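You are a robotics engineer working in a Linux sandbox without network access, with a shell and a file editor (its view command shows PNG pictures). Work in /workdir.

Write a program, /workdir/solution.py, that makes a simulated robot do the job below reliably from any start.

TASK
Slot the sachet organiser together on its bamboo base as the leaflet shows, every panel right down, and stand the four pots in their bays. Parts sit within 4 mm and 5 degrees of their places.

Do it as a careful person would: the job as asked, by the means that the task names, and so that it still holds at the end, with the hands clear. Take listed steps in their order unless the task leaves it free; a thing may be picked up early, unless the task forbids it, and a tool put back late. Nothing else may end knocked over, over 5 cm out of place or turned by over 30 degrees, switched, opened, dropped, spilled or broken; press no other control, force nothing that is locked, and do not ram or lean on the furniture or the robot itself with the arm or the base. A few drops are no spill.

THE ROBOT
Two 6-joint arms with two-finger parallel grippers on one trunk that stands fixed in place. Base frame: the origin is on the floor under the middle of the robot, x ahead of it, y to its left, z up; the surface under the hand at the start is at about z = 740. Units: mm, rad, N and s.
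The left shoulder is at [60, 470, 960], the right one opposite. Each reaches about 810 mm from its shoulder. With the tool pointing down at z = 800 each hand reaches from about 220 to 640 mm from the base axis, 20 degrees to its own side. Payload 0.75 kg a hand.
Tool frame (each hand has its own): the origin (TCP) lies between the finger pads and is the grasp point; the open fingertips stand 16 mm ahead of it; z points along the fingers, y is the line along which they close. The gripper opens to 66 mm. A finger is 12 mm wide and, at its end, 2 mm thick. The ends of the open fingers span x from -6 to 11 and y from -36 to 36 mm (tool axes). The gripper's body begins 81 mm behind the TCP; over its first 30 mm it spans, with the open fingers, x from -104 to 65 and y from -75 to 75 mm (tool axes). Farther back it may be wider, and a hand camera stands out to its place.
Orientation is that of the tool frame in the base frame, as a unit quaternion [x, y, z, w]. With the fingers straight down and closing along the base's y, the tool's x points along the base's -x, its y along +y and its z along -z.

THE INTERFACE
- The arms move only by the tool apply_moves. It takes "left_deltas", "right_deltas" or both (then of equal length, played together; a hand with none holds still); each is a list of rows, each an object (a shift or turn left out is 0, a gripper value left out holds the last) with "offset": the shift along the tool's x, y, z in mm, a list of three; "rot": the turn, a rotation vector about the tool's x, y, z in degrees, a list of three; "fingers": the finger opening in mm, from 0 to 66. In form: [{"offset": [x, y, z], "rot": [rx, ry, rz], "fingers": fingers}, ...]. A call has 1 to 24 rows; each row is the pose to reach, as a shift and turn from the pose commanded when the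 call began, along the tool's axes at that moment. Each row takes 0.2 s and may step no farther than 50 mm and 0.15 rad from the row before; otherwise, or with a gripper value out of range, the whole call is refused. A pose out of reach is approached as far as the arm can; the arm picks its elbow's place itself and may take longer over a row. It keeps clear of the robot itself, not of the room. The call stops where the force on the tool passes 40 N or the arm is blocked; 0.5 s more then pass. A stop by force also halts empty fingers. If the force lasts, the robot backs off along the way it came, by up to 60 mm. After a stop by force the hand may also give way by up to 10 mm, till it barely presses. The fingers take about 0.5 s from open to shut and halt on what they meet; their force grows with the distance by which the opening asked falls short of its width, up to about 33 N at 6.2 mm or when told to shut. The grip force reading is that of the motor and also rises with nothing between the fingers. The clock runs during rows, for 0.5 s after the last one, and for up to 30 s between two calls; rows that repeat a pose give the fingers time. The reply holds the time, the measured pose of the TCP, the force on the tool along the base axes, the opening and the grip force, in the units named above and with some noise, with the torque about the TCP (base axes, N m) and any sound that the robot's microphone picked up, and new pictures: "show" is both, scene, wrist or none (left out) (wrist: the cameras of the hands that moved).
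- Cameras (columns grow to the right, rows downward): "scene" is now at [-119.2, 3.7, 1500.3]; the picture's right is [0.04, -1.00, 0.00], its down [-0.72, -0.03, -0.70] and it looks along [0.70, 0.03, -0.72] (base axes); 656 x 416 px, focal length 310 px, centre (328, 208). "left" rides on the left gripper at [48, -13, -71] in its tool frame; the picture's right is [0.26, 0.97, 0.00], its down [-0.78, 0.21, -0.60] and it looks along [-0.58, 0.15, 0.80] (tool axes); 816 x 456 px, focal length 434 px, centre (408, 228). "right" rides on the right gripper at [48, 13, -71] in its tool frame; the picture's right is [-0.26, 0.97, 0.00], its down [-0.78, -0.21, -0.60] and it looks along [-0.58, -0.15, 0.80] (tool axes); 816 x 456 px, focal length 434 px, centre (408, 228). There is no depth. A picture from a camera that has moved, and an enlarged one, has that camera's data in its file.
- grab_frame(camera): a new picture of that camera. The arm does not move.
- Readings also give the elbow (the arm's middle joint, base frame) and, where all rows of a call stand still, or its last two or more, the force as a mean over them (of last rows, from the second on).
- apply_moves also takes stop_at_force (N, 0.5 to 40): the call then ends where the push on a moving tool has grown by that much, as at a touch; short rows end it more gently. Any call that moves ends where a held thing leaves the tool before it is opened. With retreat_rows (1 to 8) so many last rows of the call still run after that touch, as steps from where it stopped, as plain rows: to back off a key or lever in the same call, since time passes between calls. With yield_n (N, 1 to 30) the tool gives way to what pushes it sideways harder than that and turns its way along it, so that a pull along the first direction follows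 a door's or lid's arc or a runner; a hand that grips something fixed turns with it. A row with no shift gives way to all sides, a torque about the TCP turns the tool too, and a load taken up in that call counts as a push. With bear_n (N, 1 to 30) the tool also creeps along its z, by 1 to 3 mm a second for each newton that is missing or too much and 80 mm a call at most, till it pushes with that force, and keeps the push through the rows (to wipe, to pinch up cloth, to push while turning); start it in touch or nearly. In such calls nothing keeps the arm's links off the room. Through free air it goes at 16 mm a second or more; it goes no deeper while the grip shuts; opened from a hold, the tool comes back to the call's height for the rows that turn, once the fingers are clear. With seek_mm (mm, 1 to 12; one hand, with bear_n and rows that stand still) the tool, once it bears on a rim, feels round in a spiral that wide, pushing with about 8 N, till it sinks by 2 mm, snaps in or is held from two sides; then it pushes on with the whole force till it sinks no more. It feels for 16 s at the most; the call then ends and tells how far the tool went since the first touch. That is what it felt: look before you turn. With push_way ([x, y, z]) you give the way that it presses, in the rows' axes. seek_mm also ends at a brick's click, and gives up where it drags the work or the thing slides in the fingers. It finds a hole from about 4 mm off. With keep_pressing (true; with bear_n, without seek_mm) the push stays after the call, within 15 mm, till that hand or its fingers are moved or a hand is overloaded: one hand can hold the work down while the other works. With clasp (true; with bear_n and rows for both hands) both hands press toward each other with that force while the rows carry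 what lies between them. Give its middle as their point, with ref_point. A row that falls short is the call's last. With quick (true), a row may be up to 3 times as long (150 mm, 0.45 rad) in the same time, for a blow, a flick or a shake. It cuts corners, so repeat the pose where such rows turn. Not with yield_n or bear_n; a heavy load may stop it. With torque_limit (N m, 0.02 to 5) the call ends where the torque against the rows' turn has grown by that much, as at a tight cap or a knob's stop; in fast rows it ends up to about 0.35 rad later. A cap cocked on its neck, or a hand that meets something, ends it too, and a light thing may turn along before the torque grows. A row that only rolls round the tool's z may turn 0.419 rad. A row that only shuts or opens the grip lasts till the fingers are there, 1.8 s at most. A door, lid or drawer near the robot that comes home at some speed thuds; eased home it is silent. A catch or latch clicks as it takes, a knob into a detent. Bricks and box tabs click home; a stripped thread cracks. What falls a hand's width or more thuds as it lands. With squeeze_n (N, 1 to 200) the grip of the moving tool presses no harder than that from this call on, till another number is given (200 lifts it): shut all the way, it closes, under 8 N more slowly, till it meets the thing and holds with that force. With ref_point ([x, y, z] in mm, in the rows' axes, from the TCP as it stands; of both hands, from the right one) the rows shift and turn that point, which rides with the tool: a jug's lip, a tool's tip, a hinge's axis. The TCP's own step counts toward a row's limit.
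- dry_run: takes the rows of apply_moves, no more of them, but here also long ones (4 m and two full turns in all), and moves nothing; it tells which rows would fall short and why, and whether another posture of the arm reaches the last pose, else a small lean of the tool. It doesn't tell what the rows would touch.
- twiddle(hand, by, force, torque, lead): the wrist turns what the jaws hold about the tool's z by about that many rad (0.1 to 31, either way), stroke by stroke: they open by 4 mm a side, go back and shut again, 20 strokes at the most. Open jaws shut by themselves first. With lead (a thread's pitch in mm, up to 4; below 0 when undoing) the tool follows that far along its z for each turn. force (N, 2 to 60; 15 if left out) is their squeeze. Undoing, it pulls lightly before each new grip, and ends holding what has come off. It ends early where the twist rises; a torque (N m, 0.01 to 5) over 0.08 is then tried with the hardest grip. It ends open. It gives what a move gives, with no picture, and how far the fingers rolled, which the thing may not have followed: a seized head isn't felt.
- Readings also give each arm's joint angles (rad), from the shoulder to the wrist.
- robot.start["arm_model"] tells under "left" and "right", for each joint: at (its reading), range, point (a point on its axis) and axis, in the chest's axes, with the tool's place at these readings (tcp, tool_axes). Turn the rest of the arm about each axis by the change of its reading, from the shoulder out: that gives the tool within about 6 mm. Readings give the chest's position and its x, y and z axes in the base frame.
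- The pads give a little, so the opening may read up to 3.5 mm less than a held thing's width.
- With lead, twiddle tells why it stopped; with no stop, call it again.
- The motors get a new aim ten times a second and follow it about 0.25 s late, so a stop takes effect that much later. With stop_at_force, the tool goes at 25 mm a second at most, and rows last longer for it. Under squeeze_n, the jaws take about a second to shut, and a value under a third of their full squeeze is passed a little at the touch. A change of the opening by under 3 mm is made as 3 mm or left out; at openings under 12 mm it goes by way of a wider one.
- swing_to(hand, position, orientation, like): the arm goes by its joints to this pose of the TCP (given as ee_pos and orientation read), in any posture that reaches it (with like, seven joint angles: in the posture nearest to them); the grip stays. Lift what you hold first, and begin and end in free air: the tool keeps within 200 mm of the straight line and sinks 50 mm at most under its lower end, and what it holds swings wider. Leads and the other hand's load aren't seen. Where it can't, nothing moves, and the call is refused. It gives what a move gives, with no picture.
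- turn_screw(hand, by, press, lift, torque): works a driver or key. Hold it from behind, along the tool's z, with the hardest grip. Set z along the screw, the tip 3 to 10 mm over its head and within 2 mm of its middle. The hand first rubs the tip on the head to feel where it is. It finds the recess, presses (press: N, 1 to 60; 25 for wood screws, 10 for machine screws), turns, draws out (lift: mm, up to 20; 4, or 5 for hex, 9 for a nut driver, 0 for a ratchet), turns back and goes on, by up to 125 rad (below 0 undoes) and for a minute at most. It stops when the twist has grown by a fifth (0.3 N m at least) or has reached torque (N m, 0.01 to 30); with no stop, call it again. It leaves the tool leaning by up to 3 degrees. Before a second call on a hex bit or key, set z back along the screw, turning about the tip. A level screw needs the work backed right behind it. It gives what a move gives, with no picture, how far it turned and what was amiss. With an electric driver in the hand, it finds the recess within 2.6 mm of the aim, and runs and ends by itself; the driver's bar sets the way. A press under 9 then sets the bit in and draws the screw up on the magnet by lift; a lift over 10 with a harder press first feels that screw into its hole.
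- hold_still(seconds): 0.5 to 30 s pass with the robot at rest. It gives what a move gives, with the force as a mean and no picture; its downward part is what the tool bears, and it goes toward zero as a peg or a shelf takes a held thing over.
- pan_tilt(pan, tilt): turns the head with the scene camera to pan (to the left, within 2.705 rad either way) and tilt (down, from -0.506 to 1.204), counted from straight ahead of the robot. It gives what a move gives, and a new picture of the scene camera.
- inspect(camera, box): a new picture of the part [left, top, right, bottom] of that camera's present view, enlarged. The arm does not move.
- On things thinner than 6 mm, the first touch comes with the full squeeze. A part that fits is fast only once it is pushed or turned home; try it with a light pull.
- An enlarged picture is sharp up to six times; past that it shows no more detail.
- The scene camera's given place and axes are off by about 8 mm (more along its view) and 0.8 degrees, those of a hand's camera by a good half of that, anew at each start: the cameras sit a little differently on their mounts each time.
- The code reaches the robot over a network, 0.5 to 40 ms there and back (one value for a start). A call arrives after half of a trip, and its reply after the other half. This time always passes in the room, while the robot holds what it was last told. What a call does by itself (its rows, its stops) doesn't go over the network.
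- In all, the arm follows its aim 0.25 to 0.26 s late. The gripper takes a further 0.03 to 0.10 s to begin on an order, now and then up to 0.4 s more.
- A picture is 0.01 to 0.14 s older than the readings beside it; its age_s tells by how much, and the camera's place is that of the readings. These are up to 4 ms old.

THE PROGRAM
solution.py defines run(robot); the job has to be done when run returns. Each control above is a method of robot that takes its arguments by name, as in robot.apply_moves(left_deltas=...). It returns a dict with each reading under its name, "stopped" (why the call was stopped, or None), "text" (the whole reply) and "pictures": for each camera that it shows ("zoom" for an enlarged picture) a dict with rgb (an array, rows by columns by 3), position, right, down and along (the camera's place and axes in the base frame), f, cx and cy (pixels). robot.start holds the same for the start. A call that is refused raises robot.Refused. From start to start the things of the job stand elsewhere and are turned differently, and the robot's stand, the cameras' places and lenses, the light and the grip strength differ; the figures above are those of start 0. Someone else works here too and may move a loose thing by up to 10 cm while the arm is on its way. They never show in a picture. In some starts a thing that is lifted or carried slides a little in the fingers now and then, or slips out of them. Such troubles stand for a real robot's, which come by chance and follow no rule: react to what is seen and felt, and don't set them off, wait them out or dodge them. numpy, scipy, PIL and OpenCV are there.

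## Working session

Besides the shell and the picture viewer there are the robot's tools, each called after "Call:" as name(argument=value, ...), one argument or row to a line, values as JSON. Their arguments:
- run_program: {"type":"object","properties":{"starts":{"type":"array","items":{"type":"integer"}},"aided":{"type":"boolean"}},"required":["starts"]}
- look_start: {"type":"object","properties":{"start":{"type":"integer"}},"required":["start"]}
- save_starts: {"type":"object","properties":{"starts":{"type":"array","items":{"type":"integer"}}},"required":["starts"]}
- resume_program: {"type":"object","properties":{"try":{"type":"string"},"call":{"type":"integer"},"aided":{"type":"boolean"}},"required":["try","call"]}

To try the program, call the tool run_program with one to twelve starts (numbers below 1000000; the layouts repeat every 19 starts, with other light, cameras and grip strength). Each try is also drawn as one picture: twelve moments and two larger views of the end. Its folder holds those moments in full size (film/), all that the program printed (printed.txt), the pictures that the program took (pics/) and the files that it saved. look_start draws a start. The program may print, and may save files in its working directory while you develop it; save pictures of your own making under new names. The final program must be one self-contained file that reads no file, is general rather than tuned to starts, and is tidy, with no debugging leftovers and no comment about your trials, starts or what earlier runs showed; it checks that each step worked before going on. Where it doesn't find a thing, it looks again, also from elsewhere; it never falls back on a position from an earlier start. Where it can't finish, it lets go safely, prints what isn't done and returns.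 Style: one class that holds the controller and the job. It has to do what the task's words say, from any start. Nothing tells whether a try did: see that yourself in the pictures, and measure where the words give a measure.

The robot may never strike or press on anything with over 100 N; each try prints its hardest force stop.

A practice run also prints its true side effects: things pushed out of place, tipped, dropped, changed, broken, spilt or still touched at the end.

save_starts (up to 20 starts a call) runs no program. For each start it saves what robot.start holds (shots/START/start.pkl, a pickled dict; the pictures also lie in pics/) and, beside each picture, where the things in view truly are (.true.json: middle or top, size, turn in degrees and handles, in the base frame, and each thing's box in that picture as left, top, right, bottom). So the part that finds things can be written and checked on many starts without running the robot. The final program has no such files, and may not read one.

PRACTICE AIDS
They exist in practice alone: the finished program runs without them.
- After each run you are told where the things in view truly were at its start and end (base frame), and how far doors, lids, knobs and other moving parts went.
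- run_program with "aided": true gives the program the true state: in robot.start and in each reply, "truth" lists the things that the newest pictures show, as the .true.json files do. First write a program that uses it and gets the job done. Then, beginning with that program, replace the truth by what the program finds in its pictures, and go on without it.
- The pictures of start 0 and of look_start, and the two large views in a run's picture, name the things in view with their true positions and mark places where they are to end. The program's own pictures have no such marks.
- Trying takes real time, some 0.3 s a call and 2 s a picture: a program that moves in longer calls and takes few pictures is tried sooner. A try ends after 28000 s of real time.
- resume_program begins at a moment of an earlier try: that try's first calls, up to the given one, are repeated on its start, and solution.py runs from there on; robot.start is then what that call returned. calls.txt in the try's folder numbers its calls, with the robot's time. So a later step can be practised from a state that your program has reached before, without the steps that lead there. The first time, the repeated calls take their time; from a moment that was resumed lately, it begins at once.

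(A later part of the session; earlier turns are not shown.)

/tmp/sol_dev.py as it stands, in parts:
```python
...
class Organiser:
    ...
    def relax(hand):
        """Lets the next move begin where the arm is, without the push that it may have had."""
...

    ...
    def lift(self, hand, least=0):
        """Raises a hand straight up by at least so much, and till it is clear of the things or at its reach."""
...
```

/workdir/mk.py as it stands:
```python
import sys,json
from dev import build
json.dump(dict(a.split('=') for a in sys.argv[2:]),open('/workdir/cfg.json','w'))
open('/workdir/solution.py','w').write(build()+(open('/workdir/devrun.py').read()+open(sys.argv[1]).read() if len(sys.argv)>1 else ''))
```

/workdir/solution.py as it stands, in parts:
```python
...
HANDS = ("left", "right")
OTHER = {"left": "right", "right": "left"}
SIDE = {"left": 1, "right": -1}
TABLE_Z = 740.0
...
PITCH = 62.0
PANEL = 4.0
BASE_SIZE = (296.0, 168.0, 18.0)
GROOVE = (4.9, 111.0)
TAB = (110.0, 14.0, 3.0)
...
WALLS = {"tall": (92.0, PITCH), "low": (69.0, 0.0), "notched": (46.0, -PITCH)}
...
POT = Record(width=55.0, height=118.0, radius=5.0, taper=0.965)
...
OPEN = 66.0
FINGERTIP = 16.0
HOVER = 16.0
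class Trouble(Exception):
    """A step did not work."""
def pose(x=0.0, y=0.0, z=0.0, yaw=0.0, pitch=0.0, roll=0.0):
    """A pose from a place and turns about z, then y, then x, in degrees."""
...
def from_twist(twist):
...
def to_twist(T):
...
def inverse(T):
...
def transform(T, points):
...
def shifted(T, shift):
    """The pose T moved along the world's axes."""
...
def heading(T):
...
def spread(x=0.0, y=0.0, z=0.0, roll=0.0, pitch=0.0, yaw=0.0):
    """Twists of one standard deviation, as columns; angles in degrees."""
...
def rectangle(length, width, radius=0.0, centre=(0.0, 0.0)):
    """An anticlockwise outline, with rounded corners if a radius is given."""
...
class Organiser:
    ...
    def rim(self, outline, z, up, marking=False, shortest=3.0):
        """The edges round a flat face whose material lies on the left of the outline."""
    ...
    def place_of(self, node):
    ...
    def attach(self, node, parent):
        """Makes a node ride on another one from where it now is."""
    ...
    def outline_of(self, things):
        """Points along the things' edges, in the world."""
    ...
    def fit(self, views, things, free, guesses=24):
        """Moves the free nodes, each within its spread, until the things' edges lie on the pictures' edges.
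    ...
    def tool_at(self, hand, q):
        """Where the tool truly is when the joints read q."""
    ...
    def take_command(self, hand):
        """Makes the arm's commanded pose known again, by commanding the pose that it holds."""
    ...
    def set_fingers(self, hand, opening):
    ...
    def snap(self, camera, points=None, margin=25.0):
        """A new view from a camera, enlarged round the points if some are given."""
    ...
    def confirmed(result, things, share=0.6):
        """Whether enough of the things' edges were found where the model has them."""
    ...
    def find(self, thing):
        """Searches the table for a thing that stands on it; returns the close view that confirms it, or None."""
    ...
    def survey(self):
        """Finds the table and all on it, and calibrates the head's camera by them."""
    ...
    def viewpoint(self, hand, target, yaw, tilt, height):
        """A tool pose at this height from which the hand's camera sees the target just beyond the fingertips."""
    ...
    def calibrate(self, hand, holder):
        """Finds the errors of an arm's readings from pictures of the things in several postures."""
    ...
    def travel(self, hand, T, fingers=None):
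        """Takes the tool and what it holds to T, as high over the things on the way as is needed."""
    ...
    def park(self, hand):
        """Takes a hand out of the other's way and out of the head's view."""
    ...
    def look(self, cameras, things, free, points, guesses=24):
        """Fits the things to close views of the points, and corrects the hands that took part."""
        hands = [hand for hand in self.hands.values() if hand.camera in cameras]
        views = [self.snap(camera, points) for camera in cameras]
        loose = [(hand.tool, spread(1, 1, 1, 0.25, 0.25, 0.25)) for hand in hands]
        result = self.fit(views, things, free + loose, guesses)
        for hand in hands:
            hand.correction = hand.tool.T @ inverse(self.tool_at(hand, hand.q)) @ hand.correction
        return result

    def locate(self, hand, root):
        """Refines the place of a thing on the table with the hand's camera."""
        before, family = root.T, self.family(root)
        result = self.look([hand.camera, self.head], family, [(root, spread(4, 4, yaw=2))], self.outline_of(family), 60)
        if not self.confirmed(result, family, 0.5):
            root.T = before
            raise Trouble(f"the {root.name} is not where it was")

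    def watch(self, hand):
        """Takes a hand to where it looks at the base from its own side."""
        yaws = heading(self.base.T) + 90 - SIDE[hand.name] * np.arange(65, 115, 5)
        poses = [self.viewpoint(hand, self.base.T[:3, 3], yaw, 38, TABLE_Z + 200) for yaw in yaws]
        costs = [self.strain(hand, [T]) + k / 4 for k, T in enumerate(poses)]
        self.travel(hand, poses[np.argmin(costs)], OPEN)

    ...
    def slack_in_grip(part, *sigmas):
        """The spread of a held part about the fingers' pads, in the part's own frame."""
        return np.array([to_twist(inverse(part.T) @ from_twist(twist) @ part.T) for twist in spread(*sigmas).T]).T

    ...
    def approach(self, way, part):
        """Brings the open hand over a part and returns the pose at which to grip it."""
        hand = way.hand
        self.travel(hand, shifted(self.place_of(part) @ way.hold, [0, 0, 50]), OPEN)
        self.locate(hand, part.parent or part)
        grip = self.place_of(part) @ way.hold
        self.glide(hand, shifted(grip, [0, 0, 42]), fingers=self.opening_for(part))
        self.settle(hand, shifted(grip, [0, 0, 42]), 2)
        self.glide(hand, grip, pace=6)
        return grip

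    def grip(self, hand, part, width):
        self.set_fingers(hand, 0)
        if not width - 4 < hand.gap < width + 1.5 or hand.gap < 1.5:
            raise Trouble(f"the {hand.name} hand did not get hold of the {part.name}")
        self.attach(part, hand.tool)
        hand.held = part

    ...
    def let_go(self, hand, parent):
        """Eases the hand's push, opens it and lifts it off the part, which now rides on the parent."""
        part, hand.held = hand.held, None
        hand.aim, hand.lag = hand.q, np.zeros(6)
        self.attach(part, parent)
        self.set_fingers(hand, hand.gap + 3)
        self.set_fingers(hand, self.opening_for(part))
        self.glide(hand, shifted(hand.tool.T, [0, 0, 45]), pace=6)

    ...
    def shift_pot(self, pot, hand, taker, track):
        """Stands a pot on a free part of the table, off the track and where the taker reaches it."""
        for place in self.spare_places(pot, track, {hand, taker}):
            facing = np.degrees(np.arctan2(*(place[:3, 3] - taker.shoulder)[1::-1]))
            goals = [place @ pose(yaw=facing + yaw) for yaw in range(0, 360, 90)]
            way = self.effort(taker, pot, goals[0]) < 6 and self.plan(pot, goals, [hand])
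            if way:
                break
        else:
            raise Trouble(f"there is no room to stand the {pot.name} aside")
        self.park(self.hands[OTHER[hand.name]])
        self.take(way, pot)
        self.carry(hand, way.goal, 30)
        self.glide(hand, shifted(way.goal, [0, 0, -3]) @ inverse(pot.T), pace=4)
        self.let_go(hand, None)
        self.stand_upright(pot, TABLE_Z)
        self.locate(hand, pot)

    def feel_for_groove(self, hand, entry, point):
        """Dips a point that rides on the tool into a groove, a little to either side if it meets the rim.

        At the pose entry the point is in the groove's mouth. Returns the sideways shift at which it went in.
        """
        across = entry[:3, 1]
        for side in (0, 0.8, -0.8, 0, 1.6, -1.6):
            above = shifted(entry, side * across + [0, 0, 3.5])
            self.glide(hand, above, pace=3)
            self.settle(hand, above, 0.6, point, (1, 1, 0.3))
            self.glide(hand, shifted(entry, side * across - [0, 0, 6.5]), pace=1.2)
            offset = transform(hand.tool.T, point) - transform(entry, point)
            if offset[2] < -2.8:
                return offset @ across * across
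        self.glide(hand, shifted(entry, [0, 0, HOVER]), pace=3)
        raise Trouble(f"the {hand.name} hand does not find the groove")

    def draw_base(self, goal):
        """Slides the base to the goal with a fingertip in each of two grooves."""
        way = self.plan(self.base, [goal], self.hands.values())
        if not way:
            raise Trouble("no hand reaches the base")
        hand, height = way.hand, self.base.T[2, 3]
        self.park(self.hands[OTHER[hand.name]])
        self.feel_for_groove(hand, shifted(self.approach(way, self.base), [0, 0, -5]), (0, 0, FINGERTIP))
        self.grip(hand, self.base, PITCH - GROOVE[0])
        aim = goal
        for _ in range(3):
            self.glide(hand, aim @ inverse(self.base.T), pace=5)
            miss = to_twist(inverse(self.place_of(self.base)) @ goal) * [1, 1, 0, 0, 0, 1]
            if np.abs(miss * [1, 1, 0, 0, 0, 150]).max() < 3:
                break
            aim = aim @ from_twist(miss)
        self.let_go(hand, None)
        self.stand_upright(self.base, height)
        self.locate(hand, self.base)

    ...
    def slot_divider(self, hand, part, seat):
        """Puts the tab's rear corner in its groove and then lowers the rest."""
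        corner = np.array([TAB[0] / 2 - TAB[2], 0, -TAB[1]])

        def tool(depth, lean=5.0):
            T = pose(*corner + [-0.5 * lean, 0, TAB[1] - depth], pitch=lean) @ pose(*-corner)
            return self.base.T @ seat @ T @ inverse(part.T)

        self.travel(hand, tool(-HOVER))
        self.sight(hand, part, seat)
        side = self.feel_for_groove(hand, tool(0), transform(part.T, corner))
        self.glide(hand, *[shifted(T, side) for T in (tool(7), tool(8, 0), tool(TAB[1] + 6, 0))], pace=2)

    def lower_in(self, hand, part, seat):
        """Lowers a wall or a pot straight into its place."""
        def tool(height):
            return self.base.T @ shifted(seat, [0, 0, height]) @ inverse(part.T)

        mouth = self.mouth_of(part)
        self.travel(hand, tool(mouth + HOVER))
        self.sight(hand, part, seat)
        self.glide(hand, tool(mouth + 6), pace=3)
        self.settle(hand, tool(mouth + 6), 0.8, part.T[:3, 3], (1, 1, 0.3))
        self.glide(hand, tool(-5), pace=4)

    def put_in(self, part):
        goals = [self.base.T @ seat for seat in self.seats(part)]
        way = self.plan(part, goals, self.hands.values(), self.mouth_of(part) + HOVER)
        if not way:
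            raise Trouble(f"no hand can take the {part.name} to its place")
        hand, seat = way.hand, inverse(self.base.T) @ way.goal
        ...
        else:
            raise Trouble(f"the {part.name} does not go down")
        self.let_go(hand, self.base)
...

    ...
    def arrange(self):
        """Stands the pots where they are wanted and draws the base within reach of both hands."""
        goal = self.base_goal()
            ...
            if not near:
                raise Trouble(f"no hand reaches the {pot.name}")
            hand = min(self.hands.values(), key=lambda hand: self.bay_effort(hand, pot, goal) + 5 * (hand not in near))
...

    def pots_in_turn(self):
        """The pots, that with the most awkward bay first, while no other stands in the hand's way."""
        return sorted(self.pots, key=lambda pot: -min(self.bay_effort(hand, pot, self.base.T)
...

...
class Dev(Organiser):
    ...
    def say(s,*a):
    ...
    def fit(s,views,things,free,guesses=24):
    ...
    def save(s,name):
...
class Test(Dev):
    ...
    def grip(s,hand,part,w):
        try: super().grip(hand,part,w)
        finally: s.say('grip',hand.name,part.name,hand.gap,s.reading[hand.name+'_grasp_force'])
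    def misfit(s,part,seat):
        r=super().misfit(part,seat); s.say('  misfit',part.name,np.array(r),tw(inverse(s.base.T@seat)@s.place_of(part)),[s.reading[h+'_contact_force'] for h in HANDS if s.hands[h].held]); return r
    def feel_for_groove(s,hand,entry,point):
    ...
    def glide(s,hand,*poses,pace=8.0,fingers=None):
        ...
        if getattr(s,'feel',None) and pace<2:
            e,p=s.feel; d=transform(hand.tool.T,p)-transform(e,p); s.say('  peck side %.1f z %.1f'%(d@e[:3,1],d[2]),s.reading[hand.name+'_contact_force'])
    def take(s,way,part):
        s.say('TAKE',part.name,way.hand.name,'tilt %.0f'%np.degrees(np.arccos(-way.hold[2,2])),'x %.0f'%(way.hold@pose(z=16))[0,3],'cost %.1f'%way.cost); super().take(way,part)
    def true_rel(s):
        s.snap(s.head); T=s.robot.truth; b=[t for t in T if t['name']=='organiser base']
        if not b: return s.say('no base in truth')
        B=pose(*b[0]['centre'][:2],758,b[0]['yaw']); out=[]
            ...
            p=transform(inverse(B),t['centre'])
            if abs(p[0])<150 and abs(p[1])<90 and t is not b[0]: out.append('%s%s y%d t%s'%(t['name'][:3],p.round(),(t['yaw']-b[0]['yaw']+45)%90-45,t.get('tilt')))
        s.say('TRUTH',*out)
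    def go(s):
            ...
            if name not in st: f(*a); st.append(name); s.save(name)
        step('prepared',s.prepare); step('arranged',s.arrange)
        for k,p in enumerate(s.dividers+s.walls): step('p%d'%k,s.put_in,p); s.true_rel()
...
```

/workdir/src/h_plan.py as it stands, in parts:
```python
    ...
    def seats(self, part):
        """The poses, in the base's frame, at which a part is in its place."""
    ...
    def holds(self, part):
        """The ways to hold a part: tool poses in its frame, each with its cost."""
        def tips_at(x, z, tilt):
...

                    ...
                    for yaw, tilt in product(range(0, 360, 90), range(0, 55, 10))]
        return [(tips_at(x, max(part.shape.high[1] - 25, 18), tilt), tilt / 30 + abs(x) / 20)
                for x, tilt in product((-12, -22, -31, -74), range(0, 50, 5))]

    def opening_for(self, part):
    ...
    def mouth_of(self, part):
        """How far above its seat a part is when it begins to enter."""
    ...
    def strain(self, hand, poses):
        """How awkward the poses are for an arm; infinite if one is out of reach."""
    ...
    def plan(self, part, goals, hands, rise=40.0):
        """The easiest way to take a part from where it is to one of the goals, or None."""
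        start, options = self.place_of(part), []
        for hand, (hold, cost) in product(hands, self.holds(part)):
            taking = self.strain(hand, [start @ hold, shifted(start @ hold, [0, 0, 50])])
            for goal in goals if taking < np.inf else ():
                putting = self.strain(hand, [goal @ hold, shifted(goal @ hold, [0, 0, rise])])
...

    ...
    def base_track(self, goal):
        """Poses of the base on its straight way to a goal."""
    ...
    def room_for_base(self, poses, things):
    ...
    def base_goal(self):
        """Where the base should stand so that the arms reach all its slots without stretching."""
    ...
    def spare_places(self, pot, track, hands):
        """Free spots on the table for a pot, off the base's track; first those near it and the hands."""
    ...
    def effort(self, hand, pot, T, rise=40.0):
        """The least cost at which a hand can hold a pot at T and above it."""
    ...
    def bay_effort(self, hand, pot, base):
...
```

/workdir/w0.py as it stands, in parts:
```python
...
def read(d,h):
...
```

```bash
cd /workdir; cat > src/i_move.py <<'E'

    # ------------------------------------------------------------------ checking by sight

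    def look(self, cameras, points, things, free, wanted):
        """Fits the things to close views of the points, and corrects the hands that took part.

        Each of the wanted groups of things has to be confirmed, if need be with wider spreads.
        """
        hands = [hand for hand in self.hands.values() if hand.camera in cameras]
        views = [self.snap(camera, points) for camera in cameras]
        loose = [(hand.tool, spread(1, 1, 1, 0.25, 0.25, 0.25)) for hand in hands]
        before = [(node, node.T) for node, _ in free + loose]
        for widen, guesses in ((1, 60), (3, 150)):
            result = self.fit(views, things, [(node, widen * basis) for node, basis in free] + loose, guesses)
            missing = [group[0].name for group in wanted if not self.confirmed(result, group, 0.5)]
            if not missing:
                for hand in hands:
                    hand.correction = hand.tool.T @ inverse(self.tool_at(hand, hand.q)) @ hand.correction
                return result
            for node, T in before:
                node.T = T
        raise Trouble(f"the {missing[0]} is not seen where it should be")

    def locate(self, hand, root):
        """Refines the place of a thing on the table with the hand's camera."""
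        family = self.family(root)
        self.look([hand.camera, self.head], self.outline_of(family), family, [(root, spread(4, 4, yaw=2))], [family])

    def watch(self, hand):
        """Takes a hand to where it looks at the base from its own side."""
        yaws = heading(self.base.T) + 90 - SIDE[hand.name] * np.arange(65, 115, 5)
        poses = [self.viewpoint(hand, self.base.T[:3, 3], yaw, 38, TABLE_Z + 200) for yaw in yaws]
        costs = [self.strain(hand, [T]) + k / 4 for k, T in enumerate(poses)]
        self.travel(hand, poses[np.argmin(costs)], OPEN)

    @staticmethod
    def slack_in_grip(part, *sigmas):
        """The spread of a held part about the fingers' pads, in the part's own frame."""
        return np.array([to_twist(inverse(part.T) @ from_twist(twist) @ part.T) for twist in spread(*sigmas).T]).T

    def sight(self, part):
        """Measures how a part lies over the base and in the fingers; returns how far it is above its seat."""
        panels = [other for other in self.dividers + self.walls if other.parent is self.base and other is not part]
        free = [(panel, spread(roll=0.7) if panel in self.dividers else spread(0.8)) for panel in panels]
        slack = (spread(0.7, 0.7, 2, 0.7, 0.7, 0.5) if part.parent is self.base
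                 else self.slack_in_grip(part, 2.5, 0.3, 2.5, 0.5, 2, 0.4))
        round_seat = transform(self.base.T @ part.seat, rectangle(150, 130) @ np.eye(2, 3))
        self.look([self.left.camera, self.right.camera, self.head], np.vstack([self.outline_of([part]), round_seat]),
                  [self.base, part, *panels], [(self.base, spread(2, 2, yaw=1)), (part, slack), *free],
                  [[self.base], [part]])
        for panel in panels:
            panel.T = panel.seat
        corners = part.shape.corners
        return (transform(inverse(self.base.T @ part.seat) @ self.place_of(part), corners) - corners)[:, 2].max()

    # ------------------------------------------------------------------ taking and putting

    def approach(self, way, part):
        """Brings the open hand over a part and returns the pose at which to grip it."""
        hand = way.hand
        self.travel(hand, shifted(self.place_of(part) @ way.hold, [0, 0, 50]), OPEN)
        self.locate(hand, part.parent or part)
        grip = self.place_of(part) @ way.hold
        self.glide(hand, shifted(grip, [0, 0, 42]), fingers=self.opening_for(part))
        self.settle(hand, shifted(grip, [0, 0, 42]), (3, 2, 6))
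        self.glide(hand, grip, pace=6)
        return grip

    def has_hold(self, hand, part):
        width = POT.width if part in self.pots else PITCH - GROOVE[0] if part is self.base else PANEL
        return max(width - 4, 1.5) < hand.gap < width + 1.5

    def grip(self, hand, part):
        self.set_fingers(hand, 0)
        if not self.has_hold(hand, part):
            self.set_fingers(hand, self.opening_for(part))
            raise Trouble(f"the {hand.name} hand did not get hold of the {part.name}")
        self.attach(part, hand.tool)
        hand.held = part

    def take(self, way, part):
        """Picks a part up, unless the hand has it already, and lifts it clear of what it stood in."""
        hand = way.hand
        if hand.held is not part:
            self.settle(hand, self.approach(way, part))
            self.grip(hand, part)
            part.T = from_twist(to_twist(part.T @ way.hold) * [1, 0, 1, 0, 1, 0]) @ inverse(way.hold)
            self.lift(hand, 40)

    def let_go(self, hand, parent):
        """Eases the hand's push, opens it and lifts it off the part, which now rides on the parent."""
        part, hand.held = hand.held, None
        self.attach(part, parent)
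        self.relax(hand)
        self.set_fingers(hand, hand.gap + 3)
        self.set_fingers(hand, self.opening_for(part))
        self.lift(hand, 45)

    def stand_upright(self, thing, height):
        thing.T = pose(*thing.T[:2, 3], height, heading(thing.T))

    def shift_pot(self, pot, hand, taker, track):
        """Stands a pot on a free part of the table, off the track and where the taker reaches it."""
        for place in self.spare_places(pot, track, {hand, taker}):
            facing = np.degrees(np.arctan2(*(place[:3, 3] - taker.shoulder)[1::-1]))
            goals = [place @ pose(yaw=facing + yaw) for yaw in range(0, 360, 90)]
            way = self.effort(taker, pot, goals[0]) < 6 and self.plan(pot, goals, [hand])
            if way:
                break
        else:
            raise Trouble(f"there is no room to stand the {pot.name} aside")
        self.park(self.hands[OTHER[hand.name]])
        self.take(way, pot)
        self.travel(hand, shifted(way.goal, [0, 0, 30]) @ inverse(pot.T))
        self.glide(hand, shifted(way.goal, [0, 0, -3]) @ inverse(pot.T), pace=4)
        self.let_go(hand, None)
        self.stand_upright(pot, TABLE_Z)
        self.locate(hand, pot)

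    def feel_for_groove(self, hand, entry, point):
        """Dips a point that rides on the tool into a groove, a little to either side if it meets the rim.

        At the pose entry the point is in the groove's mouth. Returns the sideways shift at which it went in.
        """
        across = entry[:3, 1]
        for side in (0, 0.8, -0.8, 0, 1.6, -1.6):
            above = shifted(entry, side * across + [0, 0, 3.5])
            self.glide(hand, above, pace=3)
            self.settle(hand, above, (1.2, 0.5, 2), [point], 10)
            self.glide(hand, shifted(entry, side * across - [0, 0, 6.5]), pace=1.2)
            offset = transform(hand.tool.T, point) - transform(entry, point)
            if offset[2] < -2.8:
                return offset @ across * across
        raise Trouble(f"the {hand.name} hand does not find the groove")

    def draw_base(self, goal):
        """Slides the base to the goal with a fingertip in each of two grooves."""
        way = self.plan(self.base, [goal], self.hands.values())
        if not way:
            raise Trouble("no hand reaches the base")
        hand, height = way.hand, self.base.T[2, 3]
        self.park(self.hands[OTHER[hand.name]])
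        self.feel_for_groove(hand, shifted(self.approach(way, self.base), [0, 0, -5]), (0, 0, FINGERTIP))
        self.grip(hand, self.base)
        aim = goal
        for _ in range(3):
            self.glide(hand, aim @ inverse(self.base.T), pace=5)
            miss = to_twist(inverse(self.place_of(self.base)) @ goal) * [1, 1, 0, 0, 0, 1]
            if np.abs(miss * [1, 1, 0, 0, 0, 150]).max() < 3:
                break
            aim = aim @ from_twist(miss)
        self.let_go(hand, None)
        self.stand_upright(self.base, height)
        self.locate(hand, self.base)

    # ------------------------------------------------------------------ slotting together

    def tool_over(self, part, height, forward=0.0):
        """The tool pose that holds a part at this height over its seat, and so much nearer the base's front."""
        return self.base.T @ shifted(part.seat, [0, -forward, height]) @ inverse(part.T)

    def slot_divider(self, hand, part):
        """Puts the tab's rear corner in its groove and then lowers the rest."""
        corner = np.array([TAB[0] / 2 - TAB[2], 0, -TAB[1]])

        def tool(depth, lean=5.0):
            T = pose(*corner + [-0.5 * lean, 0, TAB[1] - depth], pitch=lean) @ pose(*-corner)
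            return self.base.T @ part.seat @ T @ inverse(part.T)

        self.travel(hand, tool(-HOVER))
        self.sight(part)
        side = self.feel_for_groove(hand, tool(0), transform(part.T, corner))
        self.glide(hand, *[shifted(T, side) for T in (tool(7), tool(8, 0), tool(TAB[1] + 6, 0))], pace=2)

    def pass_ledge(self, hand, part, ledge, forward):
        """Lowers a part past a height at which it can catch, drawing back and aiming anew if it does."""
        ends = np.outer((1, -1), part.shape.high * [1, 0, 0])
        for _ in range(4):
            above = self.tool_over(part, ledge + 6, forward)
            self.glide(hand, above, pace=4)
            self.settle(hand, above, (1.2, 1.2, 4), transform(part.T, ends), 8)
            self.glide(hand, self.tool_over(part, ledge - 10, forward), pace=2.5)
            if self.sight(part) < ledge - 4:
                return
            self.relax(hand)
            self.glide(hand, shifted(hand.tool.T, [0, 0, HOVER]), pace=4)
            self.sight(part)
        raise Trouble(f"the {part.name} catches on its way down")

    def lower_in(self, hand, part):
        """Lowers a wall or a pot straight into its place."""
        mouth = self.mouth_of(part)
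        self.travel(hand, self.tool_over(part, mouth + HOVER))
        self.sight(part)
        ledges = ((mouth, 0.8), (WALLS["low"][0], -0.8)) if part in self.pots else ((mouth, 0), (mouth / 2, 0))
        for ledge, forward in ledges:
            self.pass_ledge(hand, part, ledge, forward)
        self.glide(hand, self.tool_over(part, -4), pace=4)

    def put_in(self, part):
        """Takes a part to its place, lets go once it is seen to be down, and looks that it stays so."""
        goals = [self.base.T @ seat for seat in self.seats(part)]
        way = self.plan(part, goals, self.hands.values(), self.mouth_of(part) + HOVER)
        if not way:
            raise Trouble(f"no hand can take the {part.name} to its place")
        hand, part.seat = way.hand, inverse(self.base.T) @ way.goal
        self.watch(self.hands[OTHER[hand.name]])
        self.take(way, part)
        (self.slot_divider if part in self.dividers else self.lower_in)(hand, part)
        if self.sight(part) > 4:
            raise Trouble(f"the {part.name} does not go down")
        self.let_go(hand, self.base)
        if self.sight(part) > 2.5:
            raise Trouble(f"the {part.name} is not right down")
        part.T = part.seat
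E
cat > src/j_job.py <<'E'

    # ------------------------------------------------------------------ the job

    def prepare(self):
        for hand in self.hands.values():
            self.take_command(hand)
        for hand in self.hands.values():
            self.park(hand)
        self.survey()
        for hand, holder in ((self.left, self.divider_holder), (self.right, self.wall_holder)):
            self.calibrate(hand, holder)
            self.park(hand)

    def arrange(self):
        """Stands the pots where they are wanted and draws the base within reach of both hands."""
        goal = self.base_goal()
        track = self.base_track(goal)
        for pot in sorted(self.pots, key=lambda pot: self.room_for_base(track, [pot])):
            near = [hand for hand in self.hands.values() if self.plan(pot, [pot.T], [hand])]
            if not near:
                raise Trouble(f"no hand reaches the {pot.name}")
            hand = min(self.hands.values(), key=lambda hand: self.bay_effort(hand, pot, goal) + 5 * (hand not in near))
            if hand not in near:
                self.shift_pot(pot, near[0], hand, ())
            if self.room_for_base(track, [pot]) < 25:
                self.shift_pot(pot, hand, hand, track)
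        self.draw_base(goal)

    def pots_in_turn(self):
        """The pots, that with the most awkward bay first, while no other stands in the hand's way."""
        return sorted(self.pots, key=lambda pot: -min(self.bay_effort(hand, pot, self.base.T)
                                                      for hand in self.hands.values()
                                                      if self.effort(hand, pot, pot.T) < np.inf))

    def take_stock(self):
        """Takes the hands clear and finds again what has moved."""
        for hand in self.hands.values():
            if hand.held is self.base:
                self.let_go(hand, None)
                self.stand_upright(self.base, TABLE_Z + BASE_SIZE[2])
            elif hand.held and not self.has_hold(hand, hand.held):
                raise Trouble(f"the {hand.held.name} has slipped out of the fingers")
            self.lift(hand, 40)
        for hand in self.hands.values():
            self.park(hand)
        moved = []
        for root in [thing for thing in self.things if thing.parent is None]:
            family = self.family(root)
            try:
                self.look([self.head], self.outline_of(family), family, [(root, spread(2, 2, yaw=1))], [family])
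            except Trouble:
                moved.append(root)
        self.things = [thing for thing in self.things if thing not in moved and thing.parent not in moved]
        for root in moved:
            if not self.find(root):
                raise Trouble(f"cannot find the {root.name}")

    def persist(self, step, *arguments):
        """Does a step; after a mishap it takes stock and tries again."""
        for _ in range(3):
            try:
                return step(*arguments)
            except Trouble as trouble:
                print(f"Trying again, as {trouble}.")
                self.take_stock()
        return step(*arguments)
E
python3 - <<'E'
def sub(f,a,b,n=1):
    s=open(f).read(); assert s.count(a)>=1,(f,a); open(f,'w').write(s.replace(a,b) if n==0 else s.replace(a,b,n))
f='/workdir/src/h_plan.py'
sub(f,'''        return [(tips_at(x, max(part.shape.high[1] - 25, 18), tilt), tilt / 30 + abs(x) / 20)
                for x, tilt in product((-12, -22, -31, -74), range(0, 50, 5))]
''','''        places = (-14, -76) if part.name == "notched wall" else (-14, -22, -31, -76)
        return [(tips_at(x, part.shape.high[1] - 25, tilt), tilt / 30 + abs(x) / 20)
                for x, tilt in product(places, range(0, 50, 5))]
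''')
sub(f,'''        start, options = self.place_of(part), []
        for hand, (hold, cost) in product(hands, self.holds(part)):
''','''        start, options = self.place_of(part), []
        held = [(hand, (inverse(part.T), 0)) for hand in hands if hand.held is part]
        for hand, (hold, cost) in held or product(hands, self.holds(part)):
''')
E
cat > x3.py <<'E'
def tw(T): return to_twist(T)*[1,1,1,573,573,573]
class Test(Dev):
    def look(s,cameras,points,things,free,wanted):
        s.tag='look'; b=[n.T for n,_ in free]; hs=[h for h in s.hands.values() if h.camera in cameras]; tb=[h.tool.T for h in hs]; n0=s.nfit
        try: return super().look(cameras,points,things,free,wanted)
        finally:
            s.tag=''; r=s.last
            s.say('look%s'%('' if s.nfit==n0+1 else '-WIDE'),*['%s %s'%(n.name[:6],tw(inverse(T)@n.T).round(1)) for (n,_),T in zip(free[:2],b)],*['%s %.1f/%.1f'%(h.name[0],np.linalg.norm(tw(inverse(T)@h.tool.T)[:3]),np.linalg.norm(tw(inverse(T)@h.tool.T)[3:])) for h,T in zip(hs,tb)],'|',' '.join('%.2f/%d'%(v.share,v.count) for v in list(r.seen.values())[:2]),'min %.2f'%min(v.share for v in r.seen.values() if v.count))
    def grip(s,hand,part):
        try: super().grip(hand,part)
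        finally: s.say('grip',hand.name,part.name,hand.gap,s.reading[hand.name+'_grasp_force'])
    def sight(s,part):
        r=super().sight(part); s.say('  sight',part.name,'%.1f'%r,tw(inverse(s.base.T@part.seat)@s.place_of(part)),[s.reading[h+'_contact_force'] for h in HANDS if s.hands[h].held]); return r
    def feel_for_groove(s,hand,entry,point):
        s.feel=(entry,point)
        try: return super().feel_for_groove(hand,entry,point)
        finally: s.feel=None
    def settle(s,hand,T,tolerance=(3,2,3),points=((0,0,0),),tries=4):
        n=s.robot.n; super().settle(hand,T,tolerance,points,tries)
        if tries>4:
            a=T[:3,1]; m=(transform(hand.tool.T,points)-transform(T,points))@np.array([np.cross(a,[0,0,1]),a,[0,0,1]]).T
            s.say('  settle',s.robot.n-n,m.ravel())
    def glide(s,hand,*poses,pace=8.0,fingers=None):
        super().glide(hand,*poses,pace=pace,fingers=fingers)
        if getattr(s,'feel',None) and pace<2:
            e,p=s.feel; d=transform(hand.tool.T,p)-transform(e,p); s.say('  peck side %.1f z %.1f'%(d@e[:3,1],d[2]),s.reading[hand.name+'_contact_force'])
    def take(s,way,part):
        s.say('TAKE',part.name,way.hand.name,'tilt %.0f'%np.degrees(np.arccos(-way.hold[2,2])),'x %.0f'%(way.hold@pose(z=16))[0,3],'cost %.1f'%way.cost); super().take(way,part)
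    def take_stock(s):
        s.say('TROUBLE',repr(sys.exc_info()[1])); s.nt=getattr(s,'nt',0)+1; s.save('trouble%d'%s.nt); super().take_stock()
    def true_rel(s):
        T=s.robot.truth; b=[t for t in T if t['name']=='organiser base']
        if not b: return s.say('no base in truth')
        B=pose(*b[0]['centre'][:2],758,b[0]['yaw']); out=[]
        for t in T:
            p=transform(inverse(B),t['centre'])
            if abs(p[0])<150 and abs(p[1])<90 and t is not b[0]: out.append('%s%s y%d t%s'%(t['name'][:3],p.round(),(t['yaw']-b[0]['yaw']+45)%90-45,t.get('tilt')))
        s.say('TRUTH',*out)
    def go(s):
        st=vars(s).setdefault('stage',[])
        def step(name,f,*a):
            if name not in st: f(*a); st.append(name); s.save(name)
        step('prepared',s.prepare); step('arranged',s.persist,s.arrange)
        for k,p in enumerate(s.dividers+s.walls): step('p%d'%k,s.persist,s.put_in,p)
        for p in s.pots_in_turn() if 'order' not in vars(s) else s.order:
            vars(s).setdefault('order',s.pots_in_turn()) if 'order' not in vars(s) else 0
            step(p.name.split()[0],s.persist,s.put_in,p)
        for h in s.hands.values(): s.park(h)
        s.snap(s.head); s.true_rel(); print('FINISHED')
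E
grep -n "def pots_in_turn\|def prepare" src/*.py; python3 mk.py x3.py resume=/workdir/runs/015_start1/ck_p4.pkl; python3 -c "import ast;ast.parse(open('solution.py').read())"; head -3 runs/015_start1/calls.txt; sed -n '330,335p' runs/015_start1/calls.txt | cut -c1-150
```

```text
src/j_job.py:4:    def prepare(self):
src/j_job.py:29:    def pots_in_turn(self):
1 0.8 s swing_to
2 1.5 s swing_to
3 5.1 s apply_moves
330 494.1 s apply_moves
331 495.6 s apply_moves
332 498.0 s apply_moves
333 498.0 s grab_frame
334 502.7 s apply_moves
335 506.4 s apply_moves
```

```bash
cd /workdir; python3 - <<'E'
s=open('x3.py').read()
a=s.index("        for p in s.pots_in_turn() if"); b=s.index("        for h in s.hands.values(): s.park(h)")
s=s[:a]+"""        if 'order' not in vars(s): s.order=s.pots_in_turn()
        for p in s.order: step(p.name.split()[0],s.persist,s.put_in,p)
"""+s[b:]
open('x3.py','w').write(s)
E
python3 mk.py x3.py; cat cfg.json; free -m
```

```text
{}               total        used        free      shared  buff/cache   available
Mem:            3984         362        3514          13         332        3622
Swap:              0           0           0
```

Call:
run_program(
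  starts=[0,1,4,5,6,7],
  aided=true,
)

```text
start 0: the program ran to its end; ended at 728 s after 516 calls; force stops 0; side effects: none; picture: runs/016_start0/film.png
truly, at the start (base frame, mm): organiser base middle [453.0, 147.0, 749.0], turned -83.0 degrees; organiser divider middle [483.0, 497.0, 800.0], turned -86.0 degrees; organiser divider middle [485.0, 459.0, 800.0], turned -86.0 degrees; organiser divider middle [487.0, 421.0, 800.0], turned -86.0 degrees; organiser divider middle [490.0, 383.0, 800.0], turned -86.0 degrees; organiser divider middle [492.0, 345.0, 800.0], turned -86.0 degrees; notched organiser wall middle [435.0, -105.0, 767.0], turned 0.0 degrees; low organiser wall middle [435.0, -185.0, 778.0], turned 0.0 degrees; tall organiser wall middle [435.0, -145.0, 790.0], turned 0.0 degrees; yellow sugar pot middle [476.0, -358.0, 799.0], turned 63.0 degrees; green tea pot middle [301.0, 203.0, 799.0], turned -95.0 degrees; blue coffee pot middle [368.0, -274.0, 799.0], turned 91.0 degrees; red straw pot middle [298.0, -32.0, 799.0], turned -17.0 degrees; wall holder middle [435.0, -145.0, 748.0], turned -90.0 degrees; divider holder middle [487.0, 421.0, 749.0], turned -86.0 degrees; leaflet middle [727.0, 16.0, 873.0], turned -93.0 degrees
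truly, at the end (base frame, mm): organiser base middle [331.0, 98.0, 749.0], turned -91.0 degrees; organiser divider middle [329.0, -26.0, 800.0], turned -91.0 degrees; organiser divider middle [330.0, 36.0, 800.0], turned -91.0 degrees; organiser divider middle [331.0, 98.0, 800.0], turned -91.0 degrees; organiser divider middle [332.0, 160.0, 800.0], turned -91.0 degrees; organiser divider middle [333.0, 222.0, 800.0], turned -91.0 degrees; notched organiser wall middle [269.0, 99.0, 781.0], turned 89.0 degrees; low organiser wall middle [331.0, 98.0, 793.0], turned 89.0 degrees; tall organiser wall middle [393.0, 97.0, 804.0], turned 89.0 degrees; yellow sugar pot middle [363.0, 190.0, 817.0], turned 89.0 degrees; green tea pot middle [363.0, 128.0, 817.0], turned 179.0 degrees; blue coffee pot middle [363.0, 67.0, 817.0], turned 179.0 degrees; red straw pot middle [361.0, 4.0, 817.0], turned -91.0 degrees; divider holder middle [487.0, 421.0, 749.0], turned -86.0 degrees
FINISHED

start 1: the program ran to its end; ended at 757 s after 536 calls; force stops 0; side effects: none; picture: runs/016_start1/film.png
truly, at the start (base frame, mm): organiser base middle [477.0, 36.0, 749.0], turned -89.0 degrees; organiser divider middle [552.0, 411.0, 800.0], turned -124.0 degrees; organiser divider middle [531.0, 379.0, 800.0], turned -124.0 degrees; organiser divider middle [510.0, 347.0, 800.0], turned -124.0 degrees; organiser divider middle [489.0, 316.0, 800.0], turned -124.0 degrees; organiser divider middle [467.0, 284.0, 800.0], turned -124.0 degrees; notched organiser wall middle [508.0, -197.0, 767.0], turned -19.0 degrees; low organiser wall middle [483.0, -273.0, 778.0], turned -19.0 degrees; tall organiser wall middle [495.0, -235.0, 790.0], turned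 -19.0 degrees; yellow sugar pot middle [572.0, -436.0, 799.0], turned 94.0 degrees; green tea pot middle [335.0, 173.0, 799.0], turned 0.0 degrees; blue coffee pot middle [468.0, -470.0, 799.0], turned 48.0 degrees; red straw pot middle [334.0, 8.0, 799.0], turned 128.0 degrees; wall holder middle [495.0, -235.0, 748.0], turned -109.0 degrees; divider holder middle [510.0, 347.0, 749.0], turned -124.0 degrees
truly, at the end (base frame, mm): organiser base middle [409.0, 51.0, 749.0], turned -110.0 degrees; organiser divider middle [367.0, -66.0, 800.0], turned -110.0 degrees; organiser divider middle [388.0, -7.0, 800.0], turned -110.0 degrees; organiser divider middle [409.0, 51.0, 800.0], turned -110.0 degrees; organiser divider middle [430.0, 109.0, 800.0], turned -110.0 degrees; organiser divider middle [451.0, 168.0, 800.0], turned -110.0 degrees; notched organiser wall middle [351.0, 72.0, 781.0], turned 70.0 degrees; low organiser wall middle [409.0, 51.0, 792.0], turned 70.0 degrees; tall organiser wall middle [467.0, 30.0, 804.0], turned 70.0 degrees; yellow sugar pot middle [470.0, 127.0, 817.0], turned 70.0 degrees; green tea pot middle [449.0, 68.0, 817.0], turned -109.0 degrees; blue coffee pot middle [427.0, 12.0, 817.0], turned 71.0 degrees; red straw pot middle [408.0, -47.0, 817.0], turned 160.0 degrees
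FINISHED

start 4: the program ran to its end; ended at 780 s after 556 calls; force stops 0; side effects: none; picture: runs/016_start4/film.png
truly, at the start (base frame, mm): organiser base middle [492.0, 23.0, 749.0], turned -59.0 degrees; organiser divider middle [439.0, 399.0, 800.0], turned -106.0 degrees; organiser divider middle [428.0, 363.0, 800.0], turned -106.0 degrees; organiser divider middle [418.0, 326.0, 800.0], turned -106.0 degrees; organiser divider middle [407.0, 290.0, 800.0], turned -106.0 degrees; organiser divider middle [396.0, 253.0, 800.0], turned -106.0 degrees; notched organiser wall middle [434.0, -225.0, 767.0], turned -3.0 degrees; low organiser wall middle [429.0, -305.0, 778.0], turned -3.0 degrees; tall organiser wall middle [431.0, -265.0, 790.0], turned -3.0 degrees; yellow sugar pot middle [599.0, -410.0, 799.0], turned 174.0 degrees; green tea pot middle [289.0, 14.0, 799.0], turned -36.0 degrees; blue coffee pot middle [460.0, -481.0, 799.0], turned 16.0 degrees; red straw pot middle [293.0, -120.0, 799.0], turned -162.0 degrees; wall holder middle [431.0, -265.0, 748.0], turned -93.0 degrees; divider holder middle [418.0, 326.0, 749.0], turned -106.0 degrees
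truly, at the end (base frame, mm): organiser base middle [373.0, 52.0, 749.0], turned -106.0 degrees; organiser divider middle [337.0, -67.0, 800.0], turned -106.0 degrees; organiser divider middle [355.0, -7.0, 800.0], turned -106.0 degrees; organiser divider middle [373.0, 52.0, 800.0], turned -106.0 degrees; organiser divider middle [391.0, 111.0, 800.0], turned -107.0 degrees; organiser divider middle [409.0, 171.0, 800.0], turned -106.0 degrees; notched organiser wall middle [314.0, 70.0, 781.0], turned 73.0 degrees; low organiser wall middle [373.0, 52.0, 793.0], turned 73.0 degrees; tall organiser wall middle [432.0, 34.0, 804.0], turned 73.0 degrees; yellow sugar pot middle [429.0, 134.0, 817.0], turned 164.0 degrees; green tea pot middle [412.0, 73.0, 817.0], turned -17.0 degrees; blue coffee pot middle [394.0, 14.0, 817.0], turned 73.0 degrees; red straw pot middle [377.0, -46.0, 817.0], turned -106.0 degrees
Trying again, as the left hand does not find the groove.
FINISHED

start 5: the program ran to its end; ended at 748 s after 511 calls; force stops 0; side effects: none; picture: runs/016_start5/film.png
truly, at the start (base frame, mm): organiser base middle [440.0, 86.0, 749.0], turned -86.0 degrees; organiser divider middle [556.0, 454.0, 800.0], turned -115.0 degrees; organiser divider middle [539.0, 420.0, 800.0], turned -115.0 degrees; organiser divider middle [523.0, 385.0, 800.0], turned -115.0 degrees; organiser divider middle [507.0, 351.0, 800.0], turned -115.0 degrees; organiser divider middle [490.0, 317.0, 800.0], turned -115.0 degrees; notched organiser wall middle [405.0, -109.0, 767.0], turned 0.0 degrees; low organiser wall middle [405.0, -189.0, 778.0], turned 0.0 degrees; tall organiser wall middle [405.0, -149.0, 790.0], turned 0.0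 degrees; yellow sugar pot middle [600.0, -328.0, 799.0], turned 75.0 degrees; green tea pot middle [351.0, 284.0, 799.0], turned 180.0 degrees; blue coffee pot middle [444.0, -312.0, 799.0], turned 10.0 degrees; red straw pot middle [293.0, 20.0, 799.0], turned 156.0 degrees; wall holder middle [405.0, -149.0, 748.0], turned -90.0 degrees; divider holder middle [523.0, 385.0, 749.0], turned -115.0 degrees
truly, at the end (base frame, mm): organiser base middle [331.0, 97.0, 749.0], turned -89.0 degrees; organiser divider middle [331.0, -27.0, 800.0], turned -89.0 degrees; organiser divider middle [331.0, 35.0, 800.0], turned -89.0 degrees; organiser divider middle [330.0, 97.0, 800.0], turned -89.0 degrees; organiser divider middle [330.0, 159.0, 800.0], turned -89.0 degrees; organiser divider middle [330.0, 221.0, 800.0], turned -89.0 degrees; notched organiser wall middle [269.0, 96.0, 781.0], turned 90.0 degrees; low organiser wall middle [331.0, 97.0, 792.0], turned 90.0 degrees; tall organiser wall middle [393.0, 98.0, 804.0], turned 91.0 degrees; yellow sugar pot middle [361.0, 190.0, 817.0], turned -180.0 degrees; green tea pot middle [363.0, 128.0, 817.0], turned 90.0 degrees; blue coffee pot middle [363.0, 66.0, 817.0], turned 90.0 degrees; red straw pot middle [362.0, 3.0, 817.0], turned -179.0 degrees
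FINISHED

start 6: the program ran to its end; ended at 788 s after 560 calls; force stops 0; side effects: none; picture: runs/016_start6/film.png
truly, at the start (base frame, mm): organiser base middle [540.0, 119.0, 749.0], turned -76.0 degrees; organiser divider middle [483.0, 489.0, 800.0], turned -93.0 degrees; organiser divider middle [481.0, 451.0, 800.0], turned -93.0 degrees; organiser divider middle [479.0, 413.0, 800.0], turned -93.0 degrees; organiser divider middle [476.0, 375.0, 800.0], turned -93.0 degrees; organiser divider middle [474.0, 337.0, 800.0], turned -93.0 degrees; notched organiser wall middle [530.0, -104.0, 767.0], turned 3.0 degrees; low organiser wall middle [534.0, -184.0, 778.0], turned 3.0 degrees; tall organiser wall middle [532.0, -144.0, 790.0], turned 3.0 degrees; yellow sugar pot middle [678.0, -288.0, 799.0], turned -157.0 degrees; green tea pot middle [341.0, 199.0, 799.0], turned -31.0 degrees; blue coffee pot middle [374.0, -352.0, 799.0], turned 113.0 degrees; red straw pot middle [365.0, 4.0, 799.0], turned 166.0 degrees; wall holder middle [532.0, -144.0, 748.0], turned -87.0 degrees; divider holder middle [479.0, 413.0, 749.0], turned -93.0 degrees
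truly, at the end (base frame, mm): organiser base middle [377.0, 85.0, 749.0], turned -93.0 degrees; organiser divider middle [371.0, -39.0, 800.0], turned -93.0 degrees; organiser divider middle [374.0, 23.0, 800.0], turned -93.0 degrees; organiser divider middle [377.0, 85.0, 800.0], turned -93.0 degrees; organiser divider middle [380.0, 147.0, 800.0], turned -93.0 degrees; organiser divider middle [383.0, 209.0, 800.0], turned -93.0 degrees; notched organiser wall middle [315.0, 88.0, 781.0], turned 87.0 degrees; low organiser wall middle [377.0, 85.0, 792.0], turned 87.0 degrees; tall organiser wall middle [439.0, 83.0, 804.0], turned 87.0 degrees; yellow sugar pot middle [412.0, 177.0, 817.0], turned 177.0 degrees; green tea pot middle [410.0, 114.0, 817.0], turned -92.0 degrees; blue coffee pot middle [407.0, 54.0, 817.0], turned -92.0 degrees; red straw pot middle [404.0, -9.0, 817.0], turned 177.0 degrees; divider holder middle [479.0, 413.0, 749.0], turned -93.0 degrees
Trying again, as the left hand cannot reach [520. 492. 829.].
FINISHED

start 7: the program ran to its end; ended at 736 s after 510 calls; force stops 0; side effects: none; picture: runs/016_start7/film.png
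truly, at the start (base frame, mm): organiser base middle [534.0, 176.0, 749.0], turned -84.0 degrees; organiser divider middle [515.0, 539.0, 800.0], turned -94.0 degrees; organiser divider middle [512.0, 501.0, 800.0], turned -94.0 degrees; organiser divider middle [510.0, 463.0, 800.0], turned -94.0 degrees; organiser divider middle [507.0, 425.0, 800.0], turned -94.0 degrees; organiser divider middle [505.0, 388.0, 800.0], turned -94.0 degrees; notched organiser wall middle [552.0, -37.0, 767.0], turned 0.0 degrees; low organiser wall middle [553.0, -117.0, 778.0], turned 0.0 degrees; tall organiser wall middle [552.0, -77.0, 790.0], turned 0.0 degrees; yellow sugar pot middle [640.0, -234.0, 799.0], turned -156.0 degrees; green tea pot middle [363.0, 265.0, 799.0], turned -63.0 degrees; blue coffee pot middle [464.0, -226.0, 799.0], turned -90.0 degrees; red straw pot middle [366.0, 170.0, 799.0], turned -42.0 degrees; divider holder middle [510.0, 463.0, 749.0], turned -94.0 degrees; wall holder middle [552.0, -77.0, 748.0], turned -90.0 degrees
truly, at the end (base frame, mm): organiser base middle [387.0, 159.0, 749.0], turned -91.0 degrees; organiser divider middle [384.0, 35.0, 800.0], turned -91.0 degrees; organiser divider middle [385.0, 97.0, 800.0], turned -91.0 degrees; organiser divider middle [387.0, 159.0, 800.0], turned -91.0 degrees; organiser divider middle [388.0, 221.0, 800.0], turned -91.0 degrees; organiser divider middle [389.0, 283.0, 800.0], turned -91.0 degrees; notched organiser wall middle [325.0, 160.0, 781.0], turned 89.0 degrees; low organiser wall middle [387.0, 159.0, 792.0], turned 89.0 degrees; tall organiser wall middle [449.0, 157.0, 804.0], turned 89.0 degrees; yellow sugar pot middle [420.0, 251.0, 817.0], turned 178.0 degrees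; green tea pot middle [418.0, 188.0, 817.0], turned -91.0 degrees; blue coffee pot middle [418.0, 128.0, 817.0], turned -91.0 degrees; red straw pot middle [416.0, 65.0, 817.0], turned -91.0 degrees; divider holder middle [510.0, 463.0, 749.0], turned -94.0 degrees
FINISHED
```

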